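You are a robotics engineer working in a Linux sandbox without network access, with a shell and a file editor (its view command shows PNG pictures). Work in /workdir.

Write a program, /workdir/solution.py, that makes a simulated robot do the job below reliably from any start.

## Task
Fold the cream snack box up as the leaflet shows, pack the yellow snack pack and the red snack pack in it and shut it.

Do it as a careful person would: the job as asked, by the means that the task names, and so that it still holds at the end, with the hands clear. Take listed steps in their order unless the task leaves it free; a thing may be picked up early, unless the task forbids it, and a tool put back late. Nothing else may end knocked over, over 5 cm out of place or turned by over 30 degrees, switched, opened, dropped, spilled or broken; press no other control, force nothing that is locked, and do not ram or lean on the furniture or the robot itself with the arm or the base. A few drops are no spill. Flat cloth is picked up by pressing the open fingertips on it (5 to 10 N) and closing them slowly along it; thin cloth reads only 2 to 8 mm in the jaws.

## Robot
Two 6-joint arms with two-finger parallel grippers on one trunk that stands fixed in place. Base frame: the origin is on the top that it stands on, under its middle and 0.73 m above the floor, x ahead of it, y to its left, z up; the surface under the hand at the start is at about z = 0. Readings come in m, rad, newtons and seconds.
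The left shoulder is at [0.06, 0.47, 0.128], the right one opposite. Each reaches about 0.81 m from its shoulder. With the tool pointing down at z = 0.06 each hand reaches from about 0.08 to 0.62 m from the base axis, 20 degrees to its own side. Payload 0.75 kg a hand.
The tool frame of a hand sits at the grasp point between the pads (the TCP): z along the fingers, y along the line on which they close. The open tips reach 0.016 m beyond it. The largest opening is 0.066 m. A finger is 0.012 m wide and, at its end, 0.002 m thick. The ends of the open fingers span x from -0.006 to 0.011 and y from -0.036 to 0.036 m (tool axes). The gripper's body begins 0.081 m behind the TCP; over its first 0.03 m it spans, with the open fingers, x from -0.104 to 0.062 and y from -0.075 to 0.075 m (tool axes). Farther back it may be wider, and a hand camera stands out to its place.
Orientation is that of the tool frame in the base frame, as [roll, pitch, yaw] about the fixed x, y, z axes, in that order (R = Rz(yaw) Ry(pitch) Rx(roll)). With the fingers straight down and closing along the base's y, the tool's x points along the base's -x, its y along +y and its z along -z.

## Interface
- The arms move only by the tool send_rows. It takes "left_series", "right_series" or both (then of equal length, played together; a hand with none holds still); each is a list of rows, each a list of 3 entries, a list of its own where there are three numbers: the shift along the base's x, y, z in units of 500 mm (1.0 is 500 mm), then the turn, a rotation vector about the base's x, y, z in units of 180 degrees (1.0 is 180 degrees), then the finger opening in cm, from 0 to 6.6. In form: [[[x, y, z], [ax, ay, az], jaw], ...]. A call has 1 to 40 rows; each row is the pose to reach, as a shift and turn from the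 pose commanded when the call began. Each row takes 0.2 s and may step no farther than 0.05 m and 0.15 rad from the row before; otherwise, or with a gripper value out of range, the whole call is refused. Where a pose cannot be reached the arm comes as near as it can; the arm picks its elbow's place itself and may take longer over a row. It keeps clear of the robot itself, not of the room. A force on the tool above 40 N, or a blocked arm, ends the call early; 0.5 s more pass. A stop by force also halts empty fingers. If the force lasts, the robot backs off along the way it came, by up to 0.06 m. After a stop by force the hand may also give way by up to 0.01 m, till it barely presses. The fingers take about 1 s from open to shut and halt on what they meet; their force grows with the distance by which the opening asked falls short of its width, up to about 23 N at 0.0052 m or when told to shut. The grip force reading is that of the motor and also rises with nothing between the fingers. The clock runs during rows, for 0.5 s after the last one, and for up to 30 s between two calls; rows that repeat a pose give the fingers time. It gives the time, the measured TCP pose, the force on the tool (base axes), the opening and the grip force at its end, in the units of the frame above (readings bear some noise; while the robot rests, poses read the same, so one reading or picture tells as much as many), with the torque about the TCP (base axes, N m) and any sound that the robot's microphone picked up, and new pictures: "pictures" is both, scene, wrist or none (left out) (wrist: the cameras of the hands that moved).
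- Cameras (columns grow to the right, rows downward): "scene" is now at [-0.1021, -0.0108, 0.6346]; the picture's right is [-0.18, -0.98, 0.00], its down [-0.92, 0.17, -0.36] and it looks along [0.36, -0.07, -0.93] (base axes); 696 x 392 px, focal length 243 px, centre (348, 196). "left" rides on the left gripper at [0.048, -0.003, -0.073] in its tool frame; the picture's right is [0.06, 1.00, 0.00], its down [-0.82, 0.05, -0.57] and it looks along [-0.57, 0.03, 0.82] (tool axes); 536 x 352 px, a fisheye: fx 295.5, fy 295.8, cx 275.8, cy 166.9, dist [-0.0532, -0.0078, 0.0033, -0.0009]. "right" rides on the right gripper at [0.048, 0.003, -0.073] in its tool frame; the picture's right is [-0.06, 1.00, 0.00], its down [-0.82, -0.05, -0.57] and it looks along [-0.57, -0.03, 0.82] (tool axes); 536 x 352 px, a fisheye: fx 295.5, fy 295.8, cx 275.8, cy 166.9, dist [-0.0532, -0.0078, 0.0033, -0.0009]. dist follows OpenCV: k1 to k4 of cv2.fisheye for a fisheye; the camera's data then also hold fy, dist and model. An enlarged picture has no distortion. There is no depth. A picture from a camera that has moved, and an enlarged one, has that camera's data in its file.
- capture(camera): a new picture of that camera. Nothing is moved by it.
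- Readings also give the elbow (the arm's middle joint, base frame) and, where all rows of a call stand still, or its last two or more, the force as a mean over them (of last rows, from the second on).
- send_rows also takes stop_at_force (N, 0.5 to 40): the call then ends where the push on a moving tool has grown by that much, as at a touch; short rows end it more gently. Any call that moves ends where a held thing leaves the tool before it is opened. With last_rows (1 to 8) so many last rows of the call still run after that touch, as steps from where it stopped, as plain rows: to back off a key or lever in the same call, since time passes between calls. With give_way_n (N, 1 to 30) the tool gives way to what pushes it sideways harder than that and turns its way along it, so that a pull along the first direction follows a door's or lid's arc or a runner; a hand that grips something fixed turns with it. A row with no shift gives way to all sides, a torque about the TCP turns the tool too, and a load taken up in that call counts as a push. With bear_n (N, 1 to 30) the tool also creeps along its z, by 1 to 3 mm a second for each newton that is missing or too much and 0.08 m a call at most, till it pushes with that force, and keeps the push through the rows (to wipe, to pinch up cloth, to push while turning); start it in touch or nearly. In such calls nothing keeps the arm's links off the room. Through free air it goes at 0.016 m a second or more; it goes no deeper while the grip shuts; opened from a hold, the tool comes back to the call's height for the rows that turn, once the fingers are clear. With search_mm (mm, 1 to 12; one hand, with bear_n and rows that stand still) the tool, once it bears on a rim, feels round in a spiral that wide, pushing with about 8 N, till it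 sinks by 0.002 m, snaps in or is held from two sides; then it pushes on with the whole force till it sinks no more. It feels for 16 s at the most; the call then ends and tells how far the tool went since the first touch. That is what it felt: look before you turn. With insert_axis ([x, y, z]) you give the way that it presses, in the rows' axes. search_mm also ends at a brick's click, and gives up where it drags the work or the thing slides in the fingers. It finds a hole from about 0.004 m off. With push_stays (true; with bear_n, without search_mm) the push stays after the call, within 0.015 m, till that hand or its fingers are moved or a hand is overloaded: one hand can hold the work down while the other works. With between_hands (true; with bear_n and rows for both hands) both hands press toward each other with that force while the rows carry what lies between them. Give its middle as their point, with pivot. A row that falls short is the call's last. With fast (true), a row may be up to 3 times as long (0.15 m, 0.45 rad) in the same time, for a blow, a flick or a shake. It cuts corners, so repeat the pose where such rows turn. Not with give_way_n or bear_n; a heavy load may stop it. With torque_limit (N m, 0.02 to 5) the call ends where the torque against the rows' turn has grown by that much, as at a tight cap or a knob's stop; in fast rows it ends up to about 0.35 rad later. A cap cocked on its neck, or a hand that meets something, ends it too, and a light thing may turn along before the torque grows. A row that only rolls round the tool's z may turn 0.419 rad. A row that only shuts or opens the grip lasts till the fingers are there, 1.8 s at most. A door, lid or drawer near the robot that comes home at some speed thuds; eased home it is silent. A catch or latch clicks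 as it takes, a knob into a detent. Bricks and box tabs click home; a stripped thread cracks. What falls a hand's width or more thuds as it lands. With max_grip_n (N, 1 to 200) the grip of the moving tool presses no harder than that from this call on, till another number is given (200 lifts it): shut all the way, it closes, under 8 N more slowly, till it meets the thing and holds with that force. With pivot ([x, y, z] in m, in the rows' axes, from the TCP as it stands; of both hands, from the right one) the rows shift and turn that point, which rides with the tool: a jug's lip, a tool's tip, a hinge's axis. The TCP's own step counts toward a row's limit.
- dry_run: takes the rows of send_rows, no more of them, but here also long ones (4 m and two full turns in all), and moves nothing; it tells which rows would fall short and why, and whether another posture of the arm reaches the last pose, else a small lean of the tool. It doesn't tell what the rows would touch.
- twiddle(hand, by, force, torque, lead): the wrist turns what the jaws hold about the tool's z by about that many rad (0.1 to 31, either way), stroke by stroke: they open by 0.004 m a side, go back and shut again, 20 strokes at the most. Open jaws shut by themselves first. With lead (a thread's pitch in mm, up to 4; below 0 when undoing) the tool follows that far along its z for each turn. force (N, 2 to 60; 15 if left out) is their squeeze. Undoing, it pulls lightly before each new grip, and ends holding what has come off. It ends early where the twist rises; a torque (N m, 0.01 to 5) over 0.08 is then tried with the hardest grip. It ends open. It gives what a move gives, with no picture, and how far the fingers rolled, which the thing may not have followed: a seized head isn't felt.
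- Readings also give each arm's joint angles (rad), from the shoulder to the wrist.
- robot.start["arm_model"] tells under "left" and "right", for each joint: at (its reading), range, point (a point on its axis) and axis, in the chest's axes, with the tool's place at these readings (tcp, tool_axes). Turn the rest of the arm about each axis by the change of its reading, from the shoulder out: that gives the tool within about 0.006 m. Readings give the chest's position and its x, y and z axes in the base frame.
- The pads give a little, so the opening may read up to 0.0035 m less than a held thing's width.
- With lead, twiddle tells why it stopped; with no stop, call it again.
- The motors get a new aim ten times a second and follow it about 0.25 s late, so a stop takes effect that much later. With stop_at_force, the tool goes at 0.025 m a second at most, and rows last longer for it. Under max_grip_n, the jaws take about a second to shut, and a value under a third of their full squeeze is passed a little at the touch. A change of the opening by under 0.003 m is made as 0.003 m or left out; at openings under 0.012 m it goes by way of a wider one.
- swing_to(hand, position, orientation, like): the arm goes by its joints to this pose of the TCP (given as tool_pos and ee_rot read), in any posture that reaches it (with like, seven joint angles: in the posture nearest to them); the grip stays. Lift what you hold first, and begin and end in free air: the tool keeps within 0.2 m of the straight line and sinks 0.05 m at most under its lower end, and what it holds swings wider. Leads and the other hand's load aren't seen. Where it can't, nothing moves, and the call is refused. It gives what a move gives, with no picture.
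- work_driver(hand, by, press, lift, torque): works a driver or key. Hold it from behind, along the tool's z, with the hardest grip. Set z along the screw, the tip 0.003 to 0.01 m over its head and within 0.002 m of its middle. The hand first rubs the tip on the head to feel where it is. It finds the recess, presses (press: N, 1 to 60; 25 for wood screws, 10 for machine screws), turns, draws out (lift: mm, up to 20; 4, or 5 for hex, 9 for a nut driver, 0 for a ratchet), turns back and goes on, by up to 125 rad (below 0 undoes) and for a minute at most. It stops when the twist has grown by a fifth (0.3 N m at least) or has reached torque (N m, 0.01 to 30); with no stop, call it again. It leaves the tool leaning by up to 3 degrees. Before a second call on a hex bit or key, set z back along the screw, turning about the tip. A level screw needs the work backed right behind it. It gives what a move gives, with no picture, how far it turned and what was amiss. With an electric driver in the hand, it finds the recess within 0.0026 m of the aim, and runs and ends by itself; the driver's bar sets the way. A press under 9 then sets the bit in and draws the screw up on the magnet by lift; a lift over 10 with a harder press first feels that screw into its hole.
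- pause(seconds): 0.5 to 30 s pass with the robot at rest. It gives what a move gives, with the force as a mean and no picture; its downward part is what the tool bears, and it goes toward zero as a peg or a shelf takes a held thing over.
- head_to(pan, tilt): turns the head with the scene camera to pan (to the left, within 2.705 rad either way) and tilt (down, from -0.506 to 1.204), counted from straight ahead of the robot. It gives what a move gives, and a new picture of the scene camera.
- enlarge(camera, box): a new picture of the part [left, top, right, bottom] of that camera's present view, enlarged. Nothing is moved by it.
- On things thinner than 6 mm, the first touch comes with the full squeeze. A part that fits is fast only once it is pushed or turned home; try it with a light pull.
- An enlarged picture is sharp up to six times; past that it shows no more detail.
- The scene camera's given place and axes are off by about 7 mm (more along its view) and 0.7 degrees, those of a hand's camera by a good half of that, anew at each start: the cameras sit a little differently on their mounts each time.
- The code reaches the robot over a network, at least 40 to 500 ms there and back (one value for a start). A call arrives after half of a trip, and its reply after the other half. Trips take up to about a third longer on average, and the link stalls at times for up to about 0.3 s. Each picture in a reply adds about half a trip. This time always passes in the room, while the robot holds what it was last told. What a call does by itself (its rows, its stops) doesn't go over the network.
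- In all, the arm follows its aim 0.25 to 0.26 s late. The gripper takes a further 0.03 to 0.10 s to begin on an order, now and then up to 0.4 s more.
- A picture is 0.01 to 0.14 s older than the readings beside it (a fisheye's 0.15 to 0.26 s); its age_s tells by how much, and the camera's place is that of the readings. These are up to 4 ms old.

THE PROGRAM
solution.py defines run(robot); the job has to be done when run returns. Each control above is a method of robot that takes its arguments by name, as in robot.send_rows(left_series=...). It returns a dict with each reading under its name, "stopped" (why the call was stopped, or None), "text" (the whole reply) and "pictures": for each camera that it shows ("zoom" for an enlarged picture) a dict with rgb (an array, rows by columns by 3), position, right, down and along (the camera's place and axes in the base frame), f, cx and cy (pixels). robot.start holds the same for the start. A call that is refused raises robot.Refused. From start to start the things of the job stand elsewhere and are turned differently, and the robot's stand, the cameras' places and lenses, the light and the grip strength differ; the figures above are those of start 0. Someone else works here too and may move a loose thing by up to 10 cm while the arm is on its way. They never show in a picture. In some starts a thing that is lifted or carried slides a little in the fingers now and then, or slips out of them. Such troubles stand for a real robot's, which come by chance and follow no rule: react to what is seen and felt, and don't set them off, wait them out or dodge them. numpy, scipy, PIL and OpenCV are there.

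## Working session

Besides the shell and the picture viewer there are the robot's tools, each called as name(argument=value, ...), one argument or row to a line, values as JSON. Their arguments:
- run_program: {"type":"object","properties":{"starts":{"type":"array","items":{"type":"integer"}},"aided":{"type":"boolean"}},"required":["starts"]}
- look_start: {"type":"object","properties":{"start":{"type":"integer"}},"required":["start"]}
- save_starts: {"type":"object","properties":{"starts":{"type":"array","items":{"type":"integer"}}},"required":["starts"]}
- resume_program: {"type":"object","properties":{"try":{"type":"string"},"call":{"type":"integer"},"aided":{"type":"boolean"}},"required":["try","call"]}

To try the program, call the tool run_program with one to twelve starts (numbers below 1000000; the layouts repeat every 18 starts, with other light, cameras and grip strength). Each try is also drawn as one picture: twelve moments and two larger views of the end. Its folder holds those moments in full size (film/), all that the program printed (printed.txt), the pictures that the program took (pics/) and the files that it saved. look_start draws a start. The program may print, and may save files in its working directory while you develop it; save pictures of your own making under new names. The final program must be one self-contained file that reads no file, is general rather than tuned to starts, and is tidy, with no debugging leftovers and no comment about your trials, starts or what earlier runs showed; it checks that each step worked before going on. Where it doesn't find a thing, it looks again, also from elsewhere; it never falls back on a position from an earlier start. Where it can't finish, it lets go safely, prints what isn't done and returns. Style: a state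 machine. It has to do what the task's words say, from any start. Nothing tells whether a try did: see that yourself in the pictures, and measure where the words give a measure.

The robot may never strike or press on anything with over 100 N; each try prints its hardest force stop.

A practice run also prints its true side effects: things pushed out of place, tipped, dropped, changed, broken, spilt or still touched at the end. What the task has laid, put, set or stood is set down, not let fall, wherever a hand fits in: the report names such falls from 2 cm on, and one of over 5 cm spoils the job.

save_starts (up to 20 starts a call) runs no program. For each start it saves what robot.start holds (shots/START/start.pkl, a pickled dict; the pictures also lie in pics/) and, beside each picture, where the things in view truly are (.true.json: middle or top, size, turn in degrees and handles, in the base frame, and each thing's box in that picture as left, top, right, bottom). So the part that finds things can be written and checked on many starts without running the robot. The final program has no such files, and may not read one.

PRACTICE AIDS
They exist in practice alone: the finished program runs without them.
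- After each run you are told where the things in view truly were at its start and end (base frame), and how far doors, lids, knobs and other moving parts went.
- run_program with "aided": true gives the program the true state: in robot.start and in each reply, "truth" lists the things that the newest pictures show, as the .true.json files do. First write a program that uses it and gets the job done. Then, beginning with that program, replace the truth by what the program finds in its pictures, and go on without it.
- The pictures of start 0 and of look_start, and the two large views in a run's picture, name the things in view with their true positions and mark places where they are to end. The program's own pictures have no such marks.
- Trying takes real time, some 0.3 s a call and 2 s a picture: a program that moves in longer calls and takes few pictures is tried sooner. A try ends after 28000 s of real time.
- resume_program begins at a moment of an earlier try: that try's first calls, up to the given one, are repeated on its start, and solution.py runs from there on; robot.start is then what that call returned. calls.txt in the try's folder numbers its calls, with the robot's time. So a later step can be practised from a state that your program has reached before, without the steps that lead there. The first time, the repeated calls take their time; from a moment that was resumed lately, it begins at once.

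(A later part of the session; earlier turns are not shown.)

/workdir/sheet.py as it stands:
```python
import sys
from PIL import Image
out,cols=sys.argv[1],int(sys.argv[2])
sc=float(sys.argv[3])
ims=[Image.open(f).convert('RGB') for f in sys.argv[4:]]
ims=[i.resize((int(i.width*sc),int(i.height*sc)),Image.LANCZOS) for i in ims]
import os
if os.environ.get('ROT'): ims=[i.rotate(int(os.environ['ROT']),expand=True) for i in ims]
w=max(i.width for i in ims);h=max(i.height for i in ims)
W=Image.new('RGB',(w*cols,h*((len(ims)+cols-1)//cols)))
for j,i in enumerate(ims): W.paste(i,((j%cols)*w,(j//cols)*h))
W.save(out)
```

View /workdir/runs/093_start215/film.png

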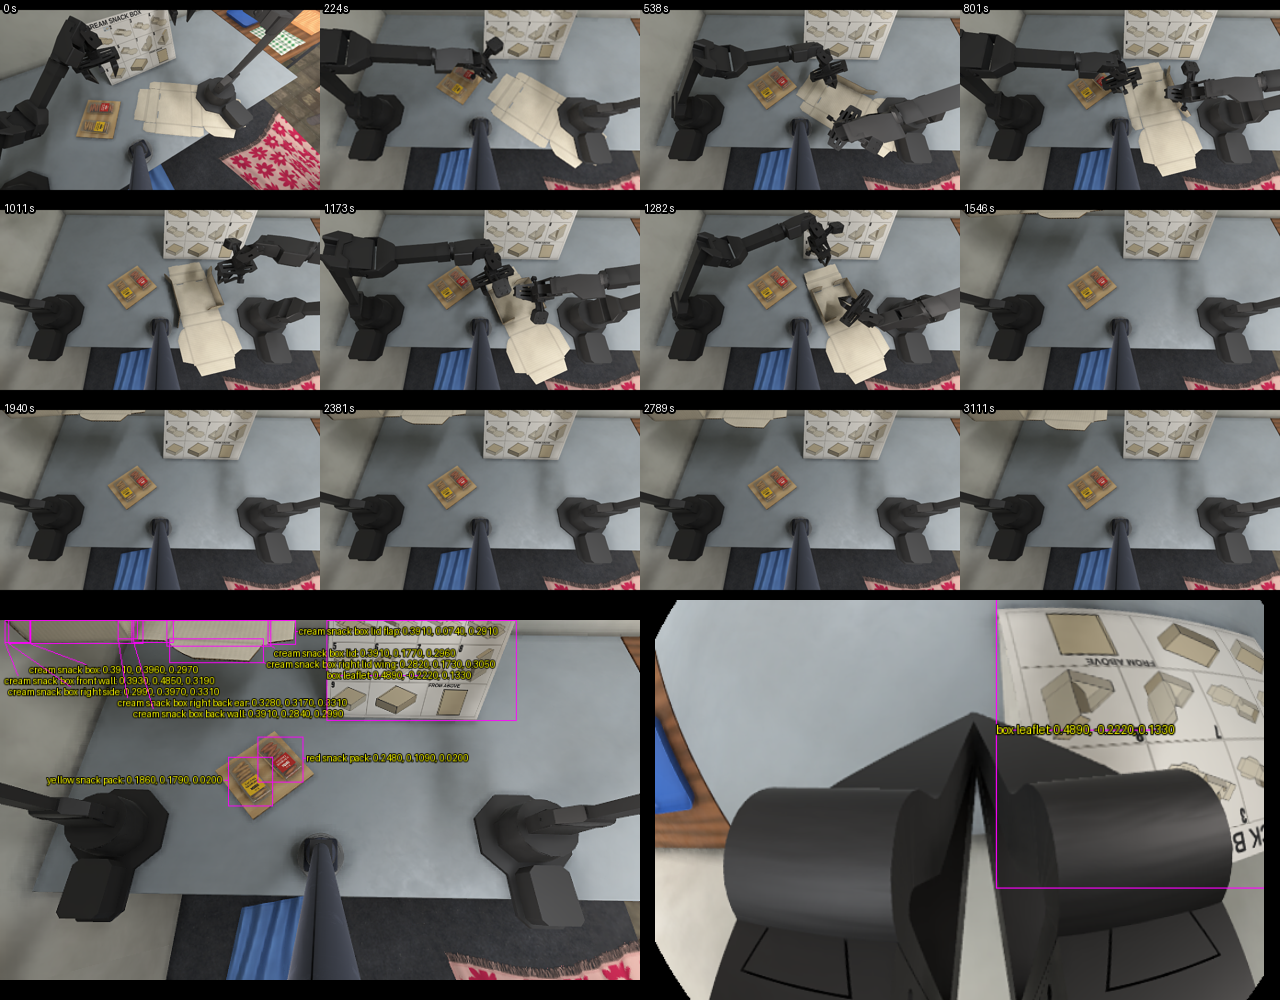

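View /workdir/runs/093_start210/film.png

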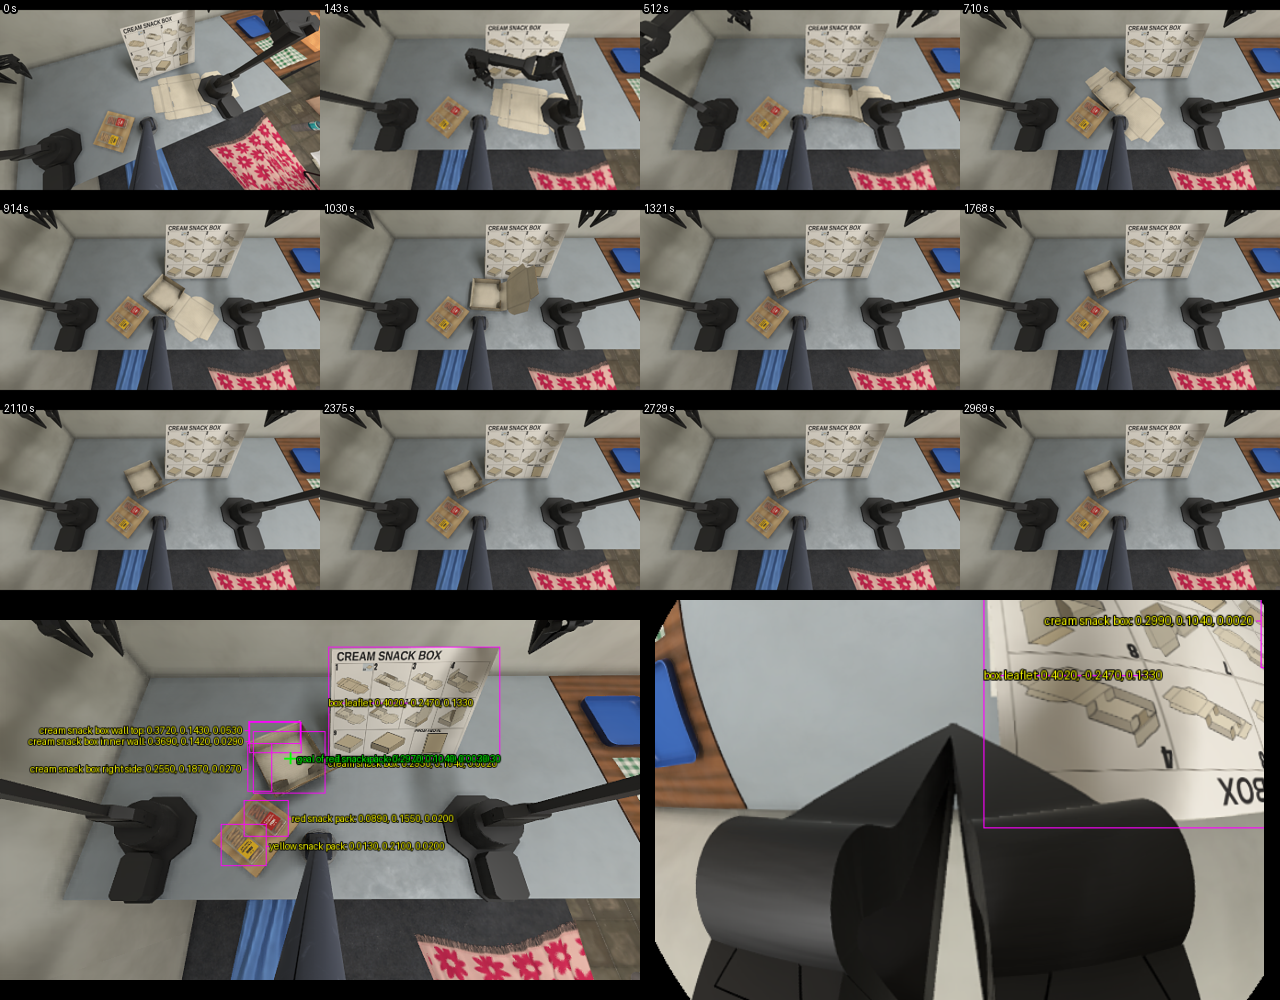

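```bash
cd /workdir; cp solution.py old/solution_093.py; cat src/e_eyes.py
```

```text
# ---------------------------------------------------------------- finding the other things

PACK, BOARD, LEAFLET = np.array([54, 122, 22]) * MM, np.array([190, 170, 9]) * MM, np.array([420, 193, 265]) * MM
RIDGE = .25  # the leaflet stands like a tent, whose ridge is this share of its depth behind its middle
LABEL, LABEL_OFF = np.array([44, 40]) * MM, 21 * MM
LABEL_LINES = np.array([(14.5, 12.5, 2.5), (18, 4, 2.5), (11, -6.5, 4), (7, -15, 2.5)]) * MM  # half length, height, half height
COLOURS = {'yellow': lambda r, g, b: np.minimum(r, g) - b - 1.5 * np.maximum(r - g - .3, 0), 'red': lambda r, g, b: r - np.maximum(g, b)}


SHAPES = {'board': polygon(np.array([(-.5, -.5, 1), (.5, -.5, 1), (.5, .5, 1), (-.5, .5, 1)]) * BOARD, .012),
          'leaflet': polygon(np.array([(-.5, RIDGE, 1), (-.5, -.5, 0), (.5, -.5, 0), (.5, RIDGE, 1)]) * LEAFLET, .012, False),
          'edge': polygon([(0, -.5, 0), (0, .5, 0)], .012, False)}


def solids_of(name, place):
    centre, R = place * [1, 1, 0], about(2, place[2])
    if name == 'board':
        return [(centre + Z * BOARD[2] / 2, R, BOARD / 2)]
    ridge, feet = LEAFLET * [0, RIDGE, 1], [LEAFLET * [0, end, 0] for end in (-.5, .5)]
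    sheets = [(centre + R @ (ridge + foot) / 2, R @ frame(ridge - foot, Y), np.array([LEAFLET[0], 6 * MM, np.linalg.norm(ridge - foot)]) / 2)
              for foot in feet]
    return sheets + [(centre, R, LEAFLET * [.5, .5, .04])]


def colourful(rgb, colour):
    return COLOURS[colour](*np.moveaxis(np.log(rgb + np.float32(12)), -1, 0))


def labels(view, colour, on_table):
    """Points of the table's area at which a label of this colour may lie, likeliest first."""
    rgb, points = view.top(np.array([.15, 0, .028]), .55, 3 * MM)
    patch, surround = (cv2.GaussianBlur(np.maximum(colourful(rgb, colour), 0), (0, 0), blur) for blur in (4.5, 18))
    level = (patch - 1.3 * surround) * (on_table(points) > 0)
    peaks = np.argwhere((level == cv2.dilate(level, np.ones((21, 21)))) & (level > .1))
    return [points[i, j] for i, j in sorted(peaks, key=lambda peak: -level[tuple(peak)])[:7]]


def label_of(pack):
    centre, axes, _ = pack
    return centre + axes @ [0, -LABEL_OFF, PACK[2] / 2]


def shows_print(view, box):
    """Whether the three orange nuts that are printed on the lid show where they should."""
    lid = box['lid']
    points = [[lid.at(x + dx, .1035 + dy, -CARD / 2) for dx in (-.006, .006) for dy in (-.003, .003)] for x in (-.036, 0, .036, -.066, .066)]
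    levels = colourful(view.read(view.rgb, view.project(np.array(points))), 'yellow').mean(1)
    return np.median(levels[:3]) > levels[3:].min() + .2


def read_label(view, colour, near):
    """The pack whose label lies near this point, at its height, as a solid; None if there is none."""
    step = .5 * MM
    rgb, points = view.top(near, .06, step)
    level = colourful(rgb, colour)
    peak = np.quantile(level, .95)
    mask = cv2.morphologyEx(np.uint8(level > .72 * peak), cv2.MORPH_CLOSE, np.ones((5, 5)))
    outlines = cv2.findContours(mask, cv2.RETR_EXTERNAL, cv2.CHAIN_APPROX_NONE)[0]
    if peak < .6 or not outlines:
        return None
    mask = cv2.drawContours(0 * mask, [max(outlines, key=cv2.contourArea)], 0, 1, -1)
    pixels = np.argwhere(cv2.morphologyEx(mask, cv2.MORPH_OPEN, cv2.getStructuringElement(cv2.MORPH_ELLIPSE, (17, 17))))
    if not .8 < len(pixels) * step ** 2 / LABEL.prod() < 1.25:
        return None
    offsets = (pixels - pixels.mean(0)) @ [step, 1j * step]
    yaws = np.angle(-(offsets ** 4).sum()) / 4 + np.arange(4) * np.pi / 2
    ink, local = -level[tuple(pixels.T)], offsets * np.exp(-1j * yaws)[:, None]
    inner = np.abs(np.stack([local[0].real, local[0].imag])).max(0) < 18 * MM
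    text = np.any([(np.abs(local.real) < length) & (np.abs(local.imag - y) < height) for length, y, height in LABEL_LINES], 0)
    match = [np.corrcoef(ink[inner], lines[inner])[0, 1] for lines in text]
    R = about(2, yaws[np.argmax(match)])
    return (points[tuple(pixels.T)].mean(0) + R @ [0, LABEL_OFF, -PACK[2] / 2], R, PACK / 2) if max(match) > .25 else None


# ---------------------------------------------------------------- what is known of the scene

HEAD_TILT = 1.2
ANYWHERE = places(np.arange(-.05, .4, .015), np.arange(-.42, .43, .015), np.radians(np.arange(0, 360, 5)))
CALIBRATION_SPREAD = np.r_[[.04] * 6, [.012] * 3, [.003] * 3, [.008] * 3]
CORNERS = np.array(list(itertools.product((-1, 1), repeat=3)))
ROUND = unit([way for way in itertools.product((-1, 0, 1), repeat=3) if any(way)])
BODIES = [centre + CORNERS * (size + 4 * MM) @ axes.T for centre, axes, size in ROBOT] + [
    (x, y, 0) + np.vstack([about(2, np.arange(16) * np.pi / 8) @ (radius + 8 * MM, 0, z) for z in (0, top)]) for x, y, radius, top in POSTS]
ALL_ROUND, BEHIND = (Z * .1, np.eye(3), np.array([1, 1, .17])), (-X * .4, np.eye(3), np.array([.28, 1, .25]))  # where unseen things may stand
FINGERS_IN_VIEW = np.int32([[(186, 98), (192, 145), (146, 352), (0, 352), (0, 168)], [(358, 98), (355, 145), (410, 352), (536, 352), (536, 168)]])


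def balls(centres, radii):
    return (centres[:, None] + radii[:, None, None] * ROUND).reshape(-1, 3)


class World:
    """The box, the solids of the other things and the table's edges, kept up by looking."""

    def __init__(self, rig):
        self.rig, self._box, self.things, self.spots = rig, None, {'unseen': [ALL_ROUND]}, {}
        self.edges = [(-X, .065)]  # the robot's foot stands on the table, so it reaches back that far
        self.mount, self.head, self.pending = np.zeros(6), None, {}

    @property
    def box(self):
        return self._box

    @box.setter
    def box(self, box):
        """The packs that lie in the box go along with it."""
        for colour in self.packed():
            (centre, axes, size), R = self.things[colour][0], box.R @ self._box.R.T
            self.things = self.things | {colour: [(box.centre + R @ (centre - self._box.centre), R @ axes, size)]}
        self._box = box

    def imagined(self, box):
        world = copy.copy(self)
        world.box = box
        return world

    def but(self, *names):
        """The solids of the things outside the box, but for the named ones."""
        names += tuple(self.packed())
        return [solid for name, solids in self.things.items() if name not in names for solid in solids]

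    def sheets(self):
        """The box's panels as last seen, and as the step under way is expected to leave them."""
        moved = {name for crease in self.pending for name in family(crease)}
        return self.box.solids() + self.box.bent(self.pending).solids(moved) if self.box else []

    def on_table(self, points):
        """How far inside the table's edges each point lies."""
        return np.min([limit - points @ normal for normal, limit in self.edges], 0)

    def hide_robot(self, view, arms):
        for body in BODIES:
            view.hide(body)
        for arm in arms:
            at = spheres(arm.side, arm.joints() + arm.offset, arm.opening()) + arm.shift
            view.hide(balls(np.array([SHOULDER[arm.side], at[-len(UPPER_AT) - 1]]), np.array([.06, .05])))
            for part in slice(0, FINGERS, 2), slice(1, FINGERS, 2), slice(FINGERS, WHOLE_HAND), slice(WHOLE_HAND - 1, -len(UPPER_AT)):
                view.hide(balls(at[part], RADII[part] + 4 * MM))

    def head_view(self, picture):
        view = View(picture)
        view.p, view.R = view.pose(self.mount)
        self.hide_robot(view, self.rig.arms)
        return view

    def wide(self, pan=None):
        reply = self.rig.call('capture', camera='scene') if pan is None else self.rig.call('head_to', pan=pan, tilt=HEAD_TILT)
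        self.head = self.head_view(reply['pictures']['scene'])
        return self.head

    def zoom(self, points, margin):
        u, size = self.head.project(points), self.head.rgb.shape[1::-1]
        u, margin = np.column_stack([u.real, u.imag]), margin / self.head.pixel(points.mean(0))
        low = np.clip(u.min(0) - margin, 0, np.subtract(size, 40))
        corners = np.r_[low, np.clip(u.max(0) + margin, low + 40, size)]
        return self.head_view(self.rig.call('enlarge', camera='scene', box=[int(v) for v in corners])['pictures']['zoom'])

    def hand_picture(self, arm):
        """A picture of the hand's camera, and where that camera is said to sit from the fingertips."""
        self.rig.call('pause', seconds=.5)
        picture = self.rig.call('capture', camera=arm.side)['pictures'][arm.side]
        (p, R), (eye, axes) = arm.reading(), View.given(picture)
        return picture, (eye - p) @ R - Z * TIP, R.T @ axes

    def hand_view(self, arm):
        (picture, eye, axes), (p, R) = self.hand_picture(arm), arm.pose()
        view = View(picture, p + R @ eye, R @ axes)
        view.p, view.R = view.pose(arm.mount)
        cv2.fillPoly(view.free, FINGERS_IN_VIEW, 0)
        self.hide_robot(view, [self.rig.other(arm)])
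        return view, (arm.joints(), eye, axes)

    def find_blank(self):
        """Find the flat blank, and take the head camera's true height and tilt from it."""
        for pan in 0, .5, -.5:
            box = search_box(self.wide(pan), Box(.15, 0., 0.), ANYWHERE, .015, 40)
            if Outline(self.head, box).share(self.head)[0] > .55:
                self.wide(0)
                view, fixed = self.zoom(box.corners(), .025), np.zeros(len(CREASES))
                box, _ = refine(view, box, np.r_[PLACE_SPREAD * 9, fixed, np.zeros(6)], (12, 8, 5))
                box, _ = refine(view, box, np.r_[PLACE_SPREAD * 9, fixed, .005, .005, .008, .01, .01, .01], (8, 5, 3, 2, 2))
                if Outline(view, box).share(view)[0] > .75:
                    p, R = View.given(view.picture)
                    self.box, self.mount = box, np.r_[(view.p - p) @ R, rotvec(R.T @ view.R)]
                    return
        raise Retry('the flat box is nowhere to be seen')

    def find_surroundings(self):
        view, self.things, self.spots, self.edges = self.wide(), {}, {}, self.edges[:1]
        lines = np.array([(d * np.cos(a), d * np.sin(a), a) for a in np.radians(np.arange(-18, 19, 1.5)) for d in np.arange(.2, .6, .01)])
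        for score, place in search(view, *SHAPES['edge'], lines, .01, 6):
            normal = about(2, place[2]) @ X
            if score > .6 and self.box.centre @ normal < place[:2] @ normal[:2] - .05:
                self.edges.append((normal, place[:2] @ normal[:2]))
        self.find_thing('leaflet', places(np.arange(.25, .65, .012), np.arange(-.55, .55, .012), np.radians(np.arange(-130, -49, 4))))
        if 'leaflet' not in self.things:
            self.things['unseen'] = [BEHIND]
        for colour in COLOURS:
            self.find_pack(colour)
        x, y, _ = np.mean([self.things[colour][0][0] for colour in COLOURS], 0)
        near = np.arange(-.12, .12, .012)
        self.find_thing('board', places(x + near, y + near, np.radians(np.arange(0, 180, 5))))

    def find_thing(self, name, candidates):
        """Take the best of these places for the thing, if it shows there clearly better than where it was.

        Where another place fits it about as well, that is kept clear of too.
        """
        candidates = candidates[self.on_table(candidates) > .06]
        if len(candidates):
            (score, place), *others = search(self.head, *SHAPES[name], candidates, .012, 4)
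            known = search(self.head, *SHAPES[name], self.spots[name][None], 3 * MM, 1)[0][0] if name in self.spots else 0
            if score > max(.55, known + .25):
                rivals = [other for fit, other in others if fit > score - .04 and .04 < np.linalg.norm((other - place)[:2]) < .2]
                self.spots[name], self.things[name] = place, [solid for at in [place] + rivals[:1] for solid in solids_of(name, at)]

    def nearby(self, view, box):
        """The box where it best fits, should someone have moved it."""
        return search_box(view, box, around(box.state()[:3], .012, 10, .17), .012)

    def look(self):
        """Bring the box's state up to date; a step may have left its creases as expected or as they were."""
        guesses, loose = [self.box] + [self.box.bent(self.pending)] * bool(self.pending), self.pending
        shown = ['floor'] + [name for name in CREASES if self.box.corners([name])[:, 2].max() > .01] + [
            name for crease in loose for name in family(crease)]
        self.wide()
        for attempt, enough in enumerate((.72, .68, .64, .6)):
            view = self.zoom(np.vstack([box.corners(PANELS if attempt else shown) for box in guesses]), .03)
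            view.learn_card(guesses[0])
            fits = [(box, score) for box, score in (fit_box(view, guess, loose) for guess in guesses) if not closed(box) or shows_print(view, box)]
            box, _ = max(fits, key=lambda fit: fit[1], default=(None, 0))
            if box and Outline(view, box).share(view)[0] > enough:
                break
            guesses = [search_box(self.head, guess, ANYWHERE, .015, 40) if attempt == 1 else self.nearby(self.head, guess) for guess in guesses]
            loose = CREASES if attempt else loose
        else:
            raise Retry('the box is not to be made out')
        self.box, self.pending = flattened(box), {}
        for name, place in list(self.spots.items()):
            self.find_thing(name, around(place, .012, 9, .2))

    def follow(self, guess, loose):
        """Bring the box's place and the loose creases up to date while the hands are lowering the lid."""
        self.wide()
        view = self.zoom(guess.corners(), .05)
        view.learn_card(guess)
        held, near = {name: angle for name, angle in guess.angles.items() if name not in loose}, around(guess.state()[:3], .008, 5, .25)
        starts = [search_box(view, guess.bent({'lid': guess.angles['lid'] + off}), near, .008, 4) for off in (-8, -2, 4)]
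        box, _ = max((fit_box(view, start, loose, held) for start in starts), key=lambda fit: fit[1])
        self.box = box if Outline(view, box).share(view)[0] > .6 else guess

    def confirm(self):
        """Make sure, just before touching it, that the box has not been moved."""
        view = self.wide()
        moved = self.nearby(view, self.box)
        if (np.abs(moved.corners(['floor']) - self.box.corners(['floor'])).max() > 5 * MM
                and Outline(view, moved).score(view, .6) > Outline(view, self.box).score(view, .6) + 15):
            self.box = moved
            raise Retry('the box has been moved')

    def rest_height(self, point):
        """How high the face lies on which a pack at this point rests."""
        if self.in_box(point):
            return CARD
        return BOARD[2] * ('board' not in self.things or distance(point * [1, 1, 0], self.things['board']) < .01)

    def packed(self):
        return [colour for colour in COLOURS if colour in self.things and self.in_box(self.things[colour][0][0])]

    def in_box(self, point):
        return bool((np.abs((point - self.box.centre) @ self.box.R)[:2] < (.094, .085)).all())

    def across_box(self, colour):
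        return (self.things[colour][0][0] - self.box.centre) @ self.box.R[:, 0]

    def well_laid(self, colour):
        """Whether the pack lies lengthwise in one half of the box, clear of where the wings and the flap go."""
        centre, axes, size = self.things[colour][0]
        x, y, _ = ((centre + np.array([(1, 1, 0), (1, -1, 0), (-1, 1, 0), (-1, -1, 0)]) * size @ axes.T - self.box.centre) @ self.box.R).T
        return bool((x * np.sign(x.mean())).min() > -6 * MM and np.abs(x).max() < .084 and y.min() > -.064 and y.max() < .088)

    def pack_near(self, colour, points):
        """The first pack of this colour that a close look at these points shows; None if there is none."""
        for point in points:
            point = point * [1, 1, 0] + Z * (self.rest_height(point) + PACK[2])
            if pack := read_label(self.zoom(point[None], .07), colour, point):
                return pack
        return None

    def find_pack(self, colour):
        for pan in None, .5, -.5, 1., -1.:
            known = [label_of(pack) for pack in self.things.get(colour, ())]
            pack = self.pack_near(colour, known + labels(self.wide(pan), colour, self.on_table))
            if pan:
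                self.wide(0)
                pack = pack and (self.pack_near(colour, [label_of(pack)]) or pack)
            if pack:
                self.things[colour] = [pack]
                return
        raise Retry(f'the {colour} snack pack is nowhere to be seen')

    def viewpoints(self, arm, used, count):
        """Postures, as unlike as may be, in which the flat blank tells the hand's camera well where it is."""
        view, (_, eye, axes) = self.hand_view(arm)
        aims = np.array([(*self.box.at(x, y), far) for x in (-70, 70) for y in (-140, -50, 50) for far in (.2, .28)])
        R, aims = np.repeat(POKERS[0], len(aims), 0), np.tile(aims, (len(POKERS[0]), 1))
        cameras = aims[:, :3] - R @ axes @ unit([0, -.2, 1]) * aims[:, 3:]
        q = solve(arm.side, cameras - R @ eye, R)
        at = spheres(arm.side, q, OPEN)
        fit = (strain(q) < .6) & (at[:, 0, 2] > .055) & (np.min([own_room(at), room(at, self.but()), headroom(at)], 0) > .04)
        points, out, _ = (part[RIM_CUT][::2] for part in self.box.rim())
        rays = points - cameras[fit, None]
        view.p, view.R, view.free[:] = np.zeros(3), np.eye(3), 1
        cv2.fillPoly(view.free, FINGERS_IN_VIEW, 0)
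        seen = view.read(view.free, view.project(rays @ (R @ axes)[fit])) * np.all([from_robot(points - rays * t) > .01 for t in (.03, .15, .3)], 0)
        normals = unit(np.cross(rays, np.cross(Z, out))) * (seen / np.linalg.norm(rays, axis=-1))[..., None]
        J = np.concatenate([normals, np.cross(rays, normals)], -1) * view.picture['f']
        doubt = np.sqrt(np.linalg.inv(np.swapaxes(J, 1, 2) @ J + np.eye(6)).diagonal(0, 1, 2)[:, :3].sum(1))
        q = q[fit][doubt < max(1.2 * MM, np.quantile(doubt, .25) if len(doubt) else 0)]
        if len(q) < count:
            raise Retry('a hand cannot get a view of the box')
        picks = list(used) or [q[np.argmin(np.linalg.norm(q - q.mean(0), axis=1))]]
        while len(picks) < len(used) + count:
            picks.append(q[np.argmax(np.linalg.norm((q[:, None] - picks) * [1.5, 1.5, 1.5, .8, 1, .4], axis=-1).min(1))])
        return picks[len(used):]

    def sight(self, arm):
        """Where the hand's camera truly is, told by the flat blank in its picture; None if it doesn't show."""
        view, reading = self.hand_view(arm)
        outline, (p, R), fits = Outline(view, self.box), (view.p, view.R), []
        turns = np.radians(places(np.arange(-8, 8.1), np.arange(-8, 8.1), np.arange(-8, 8.1, 2)))
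        u = view.project(outline.points[::2], np.hstack([0 * turns, turns]))
        scores = view.edges(u, outline.normals[::2], 4, .1).sum(1)
        for _ in range(4):
            best = turns[np.argmax(scores)]
            scores[np.abs(turns - best).max(1) < .04] = -np.inf
            view.p, view.R = p, R @ matrix(best)
            _, information = refine(view, self.box, np.r_[np.zeros(3 + len(CREASES)), [.012] * 3, [.05] * 3], (14, 10, 7, 5, 3, 2, 2))
            outline = Outline(view, self.box)
            fits.append((outline.score(view), *outline.share(view), view.p, view.R, information))
        _, share, points, p, R, information = max(fits, key=lambda fit: fit[0])
        view.p, view.R = p, R
        if share > .8 and points > 50:
            spread = np.linalg.inv(information) / 2 + np.diag([.4 * MM] * 3 + [.002] * 3) ** 2
            return *reading, p, R, np.linalg.inv(np.linalg.cholesky(spread))


def calibrate(arm, sights):
    """Fit the offsets of the arm's joints, base and camera to its sights; returns how badly each is met."""
    q, eye, axes, seen_at, seen_axes, weights = map(np.array, zip(*sights))

    def misses(x):
        *_, p, R = links(arm.side, q + x[:6])
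        p, R = p + x[6:9] + apply(R, eye + axes @ x[9:12]), R @ axes @ matrix(x[12:])
        back = np.swapaxes(seen_axes, 1, 2)
        return apply(weights, np.hstack([apply(back, p - seen_at), rotvec(back @ R)]))

    x = least_squares(lambda x: np.r_[misses(x).ravel(), x / CALIBRATION_SPREAD], np.r_[arm.offset, arm.shift, arm.mount],
                      loss='soft_l1', f_scale=2, x_scale=CALIBRATION_SPREAD).x
    held = arm.joints_for(arm.p, arm.R)
    arm.offset, arm.shift, arm.mount = np.split(x, [6, 9])
    arm.p, arm.R = arm.pose_at(held)
    return np.sqrt((misses(x) ** 2).mean(1))
```

```bash
cd /workdir && ls runs/093_start215/pics | grep png | tail -130 | head -36 | tr '\n' ' '; echo; awk '$2>1250 && $2<1480' runs/093_start215/calls.txt | awk '{printf "%s:%s:%s ",$1,int($2),substr($4,1,4)}'; echo; ls runs/093_start210/pics | grep png | wc -l;  awk '$2>980 && $2<1250' runs/093_start210/calls.txt | awk '{printf "%s:%s:%s ",$1,int($2),substr($4,1,4)}'; cat src/d_see.py
```

```text
346_scene.png 357_scene.png 358_zoom.png 361_scene.png 374_scene.png 375_zoom.png 378_scene.png 393_scene.png 394_zoom.png 397_scene.png 407_scene.png 408_zoom.png 411_scene.png 421_scene.png 422_zoom.png 424_scene.png 435_scene.png 436_zoom.png 442_scene.png 453_scene.png 454_zoom.png 456_scene.png 466_scene.png 467_zoom.png 470_scene.png 480_scene.png 481_zoom.png 484_scene.png 495_scene.png 496_zoom.png 499_scene.png 510_scene.png 511_zoom.png 514_scene.png 529_scene.png 530_zoom.png 
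488:1250:send 489:1252:send 490:1253:send 491:1255:send 492:1259:send 493:1261:send 494:1261:capt 495:1262:enla 496:1275:send 497:1280:send 498:1281:send 499:1281:capt 500:1284:send 501:1285:send 502:1287:send 503:1290:send 504:1293:send 505:1296:paus 506:1299:send 507:1301:send 508:1306:send 509:1311:send 510:1312:send 511:1312:capt 512:1313:enla 513:1322:send 514:1326:send 515:1326:capt 516:1329:send 517:1330:send 518:1335:send 519:1338:send 520:1339:send 521:1340:send 522:1340:send 523:1341:send 524:1342:send 525:1344:paus 526:1345:send 527:1347:send 528:1348:send 529:1350:send 530:1351:send 531:1353:send 532:1354:send 533:1356:send 534:1361:send 535:1366:send 536:1368:send 537:1368:capt 538:1368:enla 539:1386:enla 540:1407:enla 541:1430:enla 542:1454:capt 543:1455:enla 544:1474:enla 
217
410:981:send 411:982:send 412:986:send 413:987:capt 414:987:enla 415:993:send 416:995:send 417:995:capt 418:998:send 419:1000:send 420:1001:send 421:1006:send 422:1007:send 423:1012:send 424:1013:send 425:1017:paus 426:1020:send 427:1022:send 428:1027:send 429:1029:send 430:1029:capt 431:1030:enla 432:1043:send 433:1046:send 434:1046:capt 435:1049:send 436:1052:send 437:1057:send 438:1059:send 439:1063:paus 440:1064:send 441:1069:send 442:1071:send 443:1076:send 444:1078:send 445:1078:capt 446:1078:enla 447:1100:send 448:1100:capt 449:1102:send 450:1103:send 451:1104:send 452:1105:send 453:1106:send 454:1108:send 455:1112:send 456:1113:send 457:1115:send 458:1119:send 459:1119:capt 460:1120:enla 461:1130:send 462:1134:send 463:1134:capt 464:1137:send 465:1139:send 466:1141:send 467:1143:send 468:1144:send 469:1145:send 470:1147:send 471:1148:send 472:1149:send 473:1151:send 474:1152:send 475:1154:send 476:1155:send 477:1156:send 478:1161:paus 479:1163:send 480:1166:send 481:1169:send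 482:1174:send 483:1178:send 484:1179:swin 485:1180:swin 486:1180:capt 487:1180:enla 488:1193:enla 489:1216:enla 490:1235:enla 491:1249:capt 492:1249:enla 

# ---------------------------------------------------------------- pictures
# Pixels and directions in a picture are complex numbers: column + 1j * row.

DIRECTIONS = 12


class View:
    """A picture, the camera that took it, and the edges in it."""

    def __init__(self, picture, p=None, R=None):
        self.picture, self.rgb = picture, np.ascontiguousarray(picture['rgb'])
        self.p, self.R = self.given(picture) if p is None else (p, R)
        self.free = np.ones(self.rgb.shape[:2], np.uint8)
        self.bare, self.shadows, self.fields = np.zeros(self.free.shape, np.float32), 0, {}

    def slopes(self):
        """For each direction of a normal, the squared slopes across a short stretch of edge, along it, and broadly across it."""
        light, steps, slopes = np.log(self.rgb + np.float32(25)), np.arange(-5., 6), []
        broad = cv2.GaussianBlur(light, (0, 0), 2.5)
        broad = np.gradient(broad, axis=1), np.gradient(broad, axis=0)
        for angle in np.arange(DIRECTIONS) * np.pi / DIRECTIONS:
            u = (steps + 1j * steps[:, None]) * np.exp(-1j * angle)
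            bell = np.exp(-(u.real / .85) ** 2 / 2 - (u.imag / 2.2) ** 2 / 2)
            images = [cv2.filter2D(light, -1, np.float32(bell * v / (bell * v * v).sum())) for v in (u.real, u.imag)]
            images.append(cv2.addWeighted(broad[0], np.cos(angle), broad[1], np.sin(angle), 0))
            slopes.append([cv2.transform(image * image, np.ones((1, 3))) for image in images])
        return np.swapaxes(slopes, 0, 1)

    def learn_card(self, box):
        """Mark what cannot be card, as it is clearly bluer and not just overexposed; from now on, pass over the soft edges of shadows."""
        self.shadows = 1
        light = np.log(cv2.GaussianBlur(self.rgb, (0, 0), 1) + np.float32(8))
        warmth, u = light[..., 0] - light[..., 2], self.project(np.array([box.at(x, y, 3) for x in range(-80, 81, 16) for y in range(-72, 73, 16)]))
        card, true_colour = np.quantile(self.read(warmth, u), .35), light[..., 0] < np.log(248)
        self.bare = np.clip((card - .16 - cv2.dilate(warmth, np.ones((3, 3)))) / .08, 0, 1) * self.free * true_colour

    @staticmethod
    def given(picture):
        axes = np.column_stack([picture[axis] for axis in ('right', 'down', 'along')])
        return np.array(picture['position'], float), matrix(rotvec(axes))

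    def pose(self, mount):
        """The camera's pose once it is shifted and turned a little in its own axes."""
        return self.p + mount[..., :3] @ self.R.T, self.R @ matrix(mount[..., 3:])

    def project(self, points, mount=None):
        p, R = (self.p, self.R) if mount is None else self.pose(mount)
        d, lens = (points - p[..., None, :]) @ R, self.picture
        u = d[..., 0] + 1j * d[..., 1]
        if lens.get('model') == 'fisheye':
            angle = np.minimum(np.arctan2(np.abs(u), d[..., 2]), 1.5)
            u = u / (np.abs(u) + 1e-12) * angle * np.polyval([*lens['dist'][::-1], 1], angle ** 2)
        else:
            u = u / np.maximum(d[..., 2], 1e-3)
        return u.real * lens['f'] + lens['cx'] - .5 + 1j * (u.imag * lens.get('fy', lens['f']) + lens['cy'] - .5)

    def pixel(self, point):
        """How long a pixel is at that point."""
        return np.linalg.norm(point - self.p) / self.picture['f']

    def normals(self, points, tangents):
        return 1j * np.exp(1j * np.angle(self.project(points + tangents * 1e-4) - self.project(points)))

    @staticmethod
    def read(image, u):
        flat = u.ravel()
        flat = np.r_[flat, np.zeros(-len(flat) % 1024)].reshape(-1, 1024)
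        values = cv2.remap(image, np.float32(flat.real), np.float32(flat.imag), cv2.INTER_LINEAR)
        return values.reshape(flat.size, *image.shape[2:])[:u.size].reshape(u.shape + image.shape[2:])

    def edges(self, u, normals, blur=0., faint=.035):
        """How clearly an edge with this normal runs through each pixel: 1 at most, below 0 if it runs across."""
        if (blur, faint) not in self.fields:
            across, along, broad = self.slopes
            fields = (np.maximum(across - broad * self.shadows, 0) - along) / (across + along + faint ** 2) * self.free
            fields = [cv2.GaussianBlur(field, (0, 0), blur) * np.float32(1 + .5 * blur * blur) ** .5 for field in fields] if blur else fields
            self.fields = dict(list(self.fields.items())[-3:])  # they are large, so only the latest are kept
            self.fields[blur, faint] = np.minimum(np.pad(fields, ((0, 0), (2, 2), (0, 0))), 1).reshape(-1, self.free.shape[1])
        rows, k = len(self.free), np.round(np.angle(normals) / np.pi * DIRECTIONS) % DIRECTIONS
        return self.read(self.fields[blur, faint], u.real + 1j * (np.clip(u.imag, -1, rows) + 2 + k * (rows + 4)))

    def hide(self, points):
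        """Mark what the convex body round these points covers."""
        u = self.project(points[(points - self.p) @ self.R[:, 2] > .03])
        if len(u):
            cv2.fillConvexPoly(self.free, cv2.convexHull(np.int32(np.column_stack([u.real, u.imag]))), 0)

    def top(self, centre, reach, step):
        """The level plane through the centre as seen from above, rows along x; and its points."""
        steps = np.arange(-reach, reach, step)
        points = centre + steps[:, None, None] * X + steps[:, None] * Y
        return self.read(self.rgb, self.project(points)), points


# ---------------------------------------------------------------- the box in a picture

PLACE_SPREAD = np.array([.01, .01, .05])
RANGES = {name: range(-50 if 'ear' in name else -24 if 'wing' in name else -4, {'front wall': 70, 'lid flap': 100}.get(name, 116), 2)
          for name in CREASES}
# What is scanned, in this order, if one of these panels is in doubt.
SCANS = ([({name: RANGES[name]}, [name]) for name in CREASES if name.endswith('side')]
         + [({'front wall': range(0, 70, 5), 'inner wall': range(-6, 100, 6)}, FRONT),
            ({'back wall': range(0, 94, 4), 'lid': range(-3, 99, 3)}, family('back wall'))]
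         + [({name: RANGES[name]}, [name]) for name in CREASES if not name.endswith('side')])
FLAT_LOW, FLAT_HIGH = (np.array([pick(outline, 0) for *_, outline in PANELS.values()])[:, None] * MM for pick in (np.min, np.max))


class Outline:
    """The card's edges as a view would show them: where the face ends, and how wide the cut face or line is beside it."""

    def __init__(self, view, box):
        points, out, inner = box.rim()
        self.side = np.sign(((view.p - points) * inner).sum(-1))[..., None]
        self.points, self.tangents = self.face(box), np.cross(inner, out)
        self.at, self.normals = view.project(self.points), view.normals(self.points, self.tangents)
        band = view.project(np.where(RIM_PRINT[:, None], self.points - out * FRAME_LINE, points - inner * self.side * CARD / 2)) - self.at
        self.band = self.normals * (band / self.normals).real * (RIM_PRINT | RIM_CUT & (((view.p - points) * out).sum(-1) > 0))
        R, t = box.moves()
        start, eye = ((p - t[..., None, :]) @ R - Z * CARD / 2 for p in (self.points[..., None, :, :], view.p))
        part = start[..., 2:] / (start[..., 2:] - eye[..., 2:] + 1e-12)
        hit = (start + (eye - start) * part)[..., :2]
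        hidden = (((hit > FLAT_LOW) & (hit < FLAT_HIGH)).all(-1) & (part[..., 0] > .002) & (part[..., 0] < 1)).any(-2)
        bends = np.stack([box.yaw * 0] + [np.abs(box.angles[name]) for name in CREASES], -1)[..., RIM_PANEL]
        self.shown = ~hidden & (RIM_CUT | RIM_CREASE & (bends > 35) | RIM_PRINT & (self.side[..., 0] < 0))
        weight = np.float32(self.shown * view.read(view.free, self.at))
        self.weight = weight / np.maximum(self.crowd(weight, RIM_SPACING * MM / view.pixel(points.reshape(-1, 3).mean(0))), 1)
        self.astray = view.read(view.bare, view.project(points - out * 3 * MM))

    def crowd(self, weight, spacing):
        """How many edges run through each point's place in the picture; together they count as one."""
        at = np.complex64(self.at)
        apart = (at[..., None, :] - at[..., None]) * np.complex64(self.normals.conj()[..., None])
        near = np.maximum(1 - np.abs(apart.real) / 3.5, 0) * np.maximum(1 - np.abs(apart.imag) / np.float32(2 * spacing), 0)
        return (near @ weight[..., None])[..., 0] / 2

    def face(self, box):
        points, out, inner = box.rim()
        return points + (inner * self.side - out * (self.side > 0) * RIM_CREASE[:, None]) * CARD / 2

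    def clarity(self, view, blur=0.):
        return (view.edges(self.at, self.normals, blur) + view.edges(self.at + self.band, self.normals, blur)) / 2

    def score(self, view, blur=0.):
        """Edges that show count for this outline; those that fail to, and card where there is none, against it."""
        return (self.weight * (self.clarity(view, blur) - .22) - self.astray).sum(-1)

    def share(self, view, names=PANELS):
        """What part of these panels' edges shows where it should, and of how many points."""
        weight = self.weight * np.isin(RIM_PANEL, [list(PANELS).index(name) for name in names])
        return weight @ (self.clarity(view) > .3) / max(weight.sum(), 1), weight.sum()

    def offsets(self, view, reach):
        """How far along its normal each point's edge was found, and how clearly."""
        steps = np.arange(-reach - 1, reach + 1.1, .5)
        u, normals = self.at[:, None] + self.normals[:, None] * steps, self.normals[:, None]
        profile = sum(np.sqrt(np.maximum(view.edges(v, normals, faint=.15), 0)) for v in (u, u + self.band[:, None])) / 2
        before, here, after = profile[:, :-2], profile[:, 1:-1], profile[:, 2:]
        peaks = (here > before) * (here >= after) * np.minimum(here, .45) * (1 - .5 * (steps[1:-1] / (reach + 1)) ** 2)
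        pick = np.arange(len(u)), np.argmax(peaks + .1 * here * (peaks > 0), 1)
        a, b, c = before[pick], here[pick], after[pick]
        return steps[1:-1][pick[1]] + .25 * np.clip((a - c) / (a - 2 * b + c - 1e-9), -1, 1), np.clip(peaks[pick] / .15 - .7, 0, 1)


def refine(view, box, spread, reaches, expected=None):
    """Fit the box's state and then the camera's mount, as far as they have a spread, to the edges.

    The view is moved by the fit. Returns the box and the information matrix of what was fitted.
    """
    free = np.flatnonzero(spread)
    spread, moved = spread[free], np.zeros(6)
    prior = np.r_[(expected or box).state(), moved][free]
    for reach in reaches:
        outline, state = Outline(view, box), np.r_[box.state(), np.zeros(6)]
        offsets, clear = outline.offsets(view, reach)
        trials = state + np.eye(len(state))[free] * 1e-5
        u = view.project(outline.face(Box.of(trials[:, :-6])), trials[:, -6:])
        J = ((u - outline.at) / outline.normals).real.T / 1e-5
        step, off = np.zeros(len(free)), np.r_[box.state(), moved][free] - prior
        for scale in np.geomspace(reach * .7, max(.5, reach * .12), 6):
            weights = outline.weight * clear / (1 + ((J @ step - offsets) / scale) ** 2) ** 2 / (2 * scale) ** 2
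            pull = 1 / (spread ** 2 + (off + step) ** 2 / 4)
            information = J.T @ (J * weights[:, None]) + np.diag(pull)
            step = np.linalg.solve(information, J.T @ (weights * offsets) - pull * off)
        state[free] += step
        box, moved = Box.of(state[:-6]), moved + state[-6:]
        view.p, view.R = view.pose(state[-6:])
    return box, information


def places(xs, ys, yaws):
    return np.stack(np.meshgrid(xs, ys, yaws), -1).reshape(-1, 3)


def around(place, step, n, arm):
    """A grid of places round one, in steps that move a point at that distance from it alike."""
    steps = np.arange(-n, n + 1) * step
    return place + places(steps, steps, steps / arm)


def search(view, points, tangents, candidates, step, keep):
    """The places, best first and with their scores, at which these edges of a rigid thing show; hidden ones count a little."""
    def scores(trials, blur):
        R = np.swapaxes(about(2, trials[:, 2]), 1, 2)
        at = points @ R + (trials * [1, 1, 0])[:, None]
        u = view.project(at)
        return (view.edges(u, view.normals(at, tangents @ R), round(blur / pixel, 1)) + .35 * (1 - view.read(view.free, u))).mean(1)

    pixel, arm = view.pixel(candidates.mean(0) * [1, 1, 0]), np.linalg.norm(points[:, :2], axis=1).mean()
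    coarse, found = np.concatenate([scores(part, step * .6) for part in np.array_split(candidates, len(candidates) // 2000 + 1)]), []
    for _ in range(keep):
        place = candidates[np.argmax(coarse)]
        coarse[np.linalg.norm((candidates - place) * [1, 1, arm], axis=1) < 2.5 * step] = -1
        for fine in step / 2, step / 4, step / 8:
            trials = around(place, fine, 2, arm)
            values = scores(trials, max(fine * .6, pixel / 2))
            place = trials[np.argmax(values)]
        found.append((values.max(), place))
    return sorted(found, key=lambda pair: -pair[0])


def search_box(view, box, candidates, step, keep=8):
    """The box in the best of these places, its creases as they are."""
    outline = Outline(view, box)
    pick = np.flatnonzero(outline.shown & (RIM_PRINT | (outline.points[:, 2] < .07)))
    pick = pick[::len(pick) // 110 + 1]
    found = search(view, (outline.points[pick] - box.centre) @ box.R, outline.tangents[pick] @ box.R, candidates, step, keep)
    return max((box.placed(*place) for _, place in found), key=lambda box: Outline(view, box).score(view, 1.))


def surprise(box, guess, loose):
    """How unlikely it is that the creases are so far from the guess; loose ones and the lid's hinges give readily."""
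    return sum((2.5 if name in (*loose, *LID[:2]) else 6) * (np.hypot(1, (box.angles[name] - guess.angles[name]) / 20) - 1) for name in CREASES)


def scan(view, box, ranges, guess, loose):
    """The box with the angles, out of all these, that fit best; card doesn't go through the table."""
    grid = np.array(list(itertools.product(*ranges.values())), float)
    states = np.tile(box.state(), (len(grid) + 1, 1))
    states[1:, [3 + CREASES.index(name) for name in ranges]] = grid
    scores = -surprise(Box.of(states), guess, loose)
    for part in np.array_split(np.arange(len(states)), len(states) // 6 + 1):
        outline = Outline(view, Box.of(states[part]))
        scores[part] += outline.score(view, 1.2 * len(ranges)) - 20 * (outline.points[..., 2].min(1) < -5 * MM)
    return Box.of(states[np.argmax(scores)])


def fit_box(view, guess, loose, held=None):
    """The box as the view shows it, and how well it fits. Loose creases, and panels that don't show as guessed, are searched for."""
    held = held or held_angles(guess)
    guess = guess.bent({name: 0. for name in CREASES if abs(guess.angles[name]) < 3} | held)
    box = search_box(view, guess, around(guess.state()[:3], 5 * MM, 4, .15), 5 * MM, 2)
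    spread = [0. if name in held else 8. if name in loose else 2. if guess.angles[name] else .5 for name in CREASES]
    spread = np.r_[PLACE_SPREAD, spread, np.zeros(6)]
    fits = [refine(view, box, spread, (6, 4, 3))[0]]
    for _ in range(3):
        box = fits[-1]
        for ranges, panels in SCANS:
            outline = Outline(view, box)
            unclear = any(share < .55 and points > 4 for share, points in (outline.share(view, [name]) for name in panels))
            if (unclear or set(ranges) & set(loose)) and not set(ranges) & set(held):
                box = scan(view, box, ranges, guess, loose)
        fits.append(refine(view, box, spread, (4, 3, 2))[0])
        if np.abs(fits[-1].state() - fits[-2].state()).max() < 1.5:
            break
    return max(((box, Outline(view, box).score(view) - surprise(box, guess, loose)) for box in fits), key=lambda fit: fit[1])
```

```bash
cd /workdir && ls runs/093_start210/pics | grep png | awk -F_ '$1>415 && $1<490' | tr '\n' ' '; grep -c pause runs/093_start210/calls.txt; cat dev/reg.py | head -30; cat runs/093_start210/pics/$(ls runs/093_start210/pics | grep zoom.json | tail -1) | tr -d ' \n' | cut -c1-400
```

```text
416_scene.png 430_scene.png 431_zoom.png 433_scene.png 446_scene.png 447_zoom.png 450_scene.png 463_scene.png 464_zoom.png 467_scene.png 478_scene.png 479_zoom.png 481_scene.png 47
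# regression over saved looks: prints only errors
import sys;sys.path.insert(0,'dev')
from lk import *
for run in sys.argv[1:]:
    run,*rng=run.split(':');prev={};o=[];t0=time.time();n=0
    for f in sorted(glob.glob(run+'/look*.pkl')):
        d,v=load(f);k=int(f[-8:-4]);before=Box.of(d['before']).bent(prev);prev=dict(d['A']);e=d['expected'] or {}
        if rng and not int(rng[0])<=k<=int(rng[1]): continue
        v.learn_card(before);n+=1
        fits,sc=zip(*[fit_box(v,g,e) for g in [before]+[before.bent(e)]*bool(e)]);sc=[s-200*(closed(b) and not shows_print(v,b)) for b,s in zip(fits,sc)];b=fits[np.argmax(sc)];T=d['fresh']
        err=['%s%.0f(%.0f)'%(SHORT[c],T[c],b.angles[c]) for c in T if abs(T[c]-b.angles[c])>4.5 and c not in FRONT[1:]]
        if all(c in T for c in FRONT[1:]) and abs(sum(T[c]-b.angles[c] for c in FRONT[1:]))>6: err.append('TI%.0f(%.0f)'%(sum(T[c] for c in FRONT[1:]),b.bend(FRONT[1:])))
        sh=Outline(v,b).share(v)[0];amb=len(fits)>1 and np.abs(fits[0].state()-fits[1].state()).max()>10
        if err or sh<.75 or amb and abs(sc[0]-sc[1])<8: o.append('%d: %s s%.2f%s'%(k,' '.join(err),sh,' d%.0f'%(sc[1]-sc[0]) if amb else ''))
    print(run[5:],'%.1fs'%((time.time()-t0)/max(n,1)),' | '.join(o),flush=True)
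{"position":[-0.1012,0.0001,0.6346],"right":[0.001,-1.0,0.0],"down":[-0.932,-0.001,-0.3624],"along":[0.3624,0.0004,-0.932],"f":836.0,"cx":418.6,"cy":346.1,"age_s":0.047}
```

```bash
cd /workdir && ls runs/093_start210/pics | grep png | awk -F_ '$1>463 && $1<520' | sort -n | tr '\n' ' '; ls runs/093_start210/pics | grep png | sort -n | tail -3;  python sheet.py pics/a.png 2 0.62 runs/093_start210/pics/{464,479}_zoom.png runs/093_start210/pics/481_scene.png $(ls runs/093_start210/pics/*zoom.png | sort | awk -F/ '$4+0>481' | head -1)
```

```text
464_zoom.png 467_scene.png 478_scene.png 479_zoom.png 481_scene.png 492_scene.png 493_zoom.png 496_scene.png 519_scene.png 626_zoom.png
627_zoom.png
628_zoom.png
```

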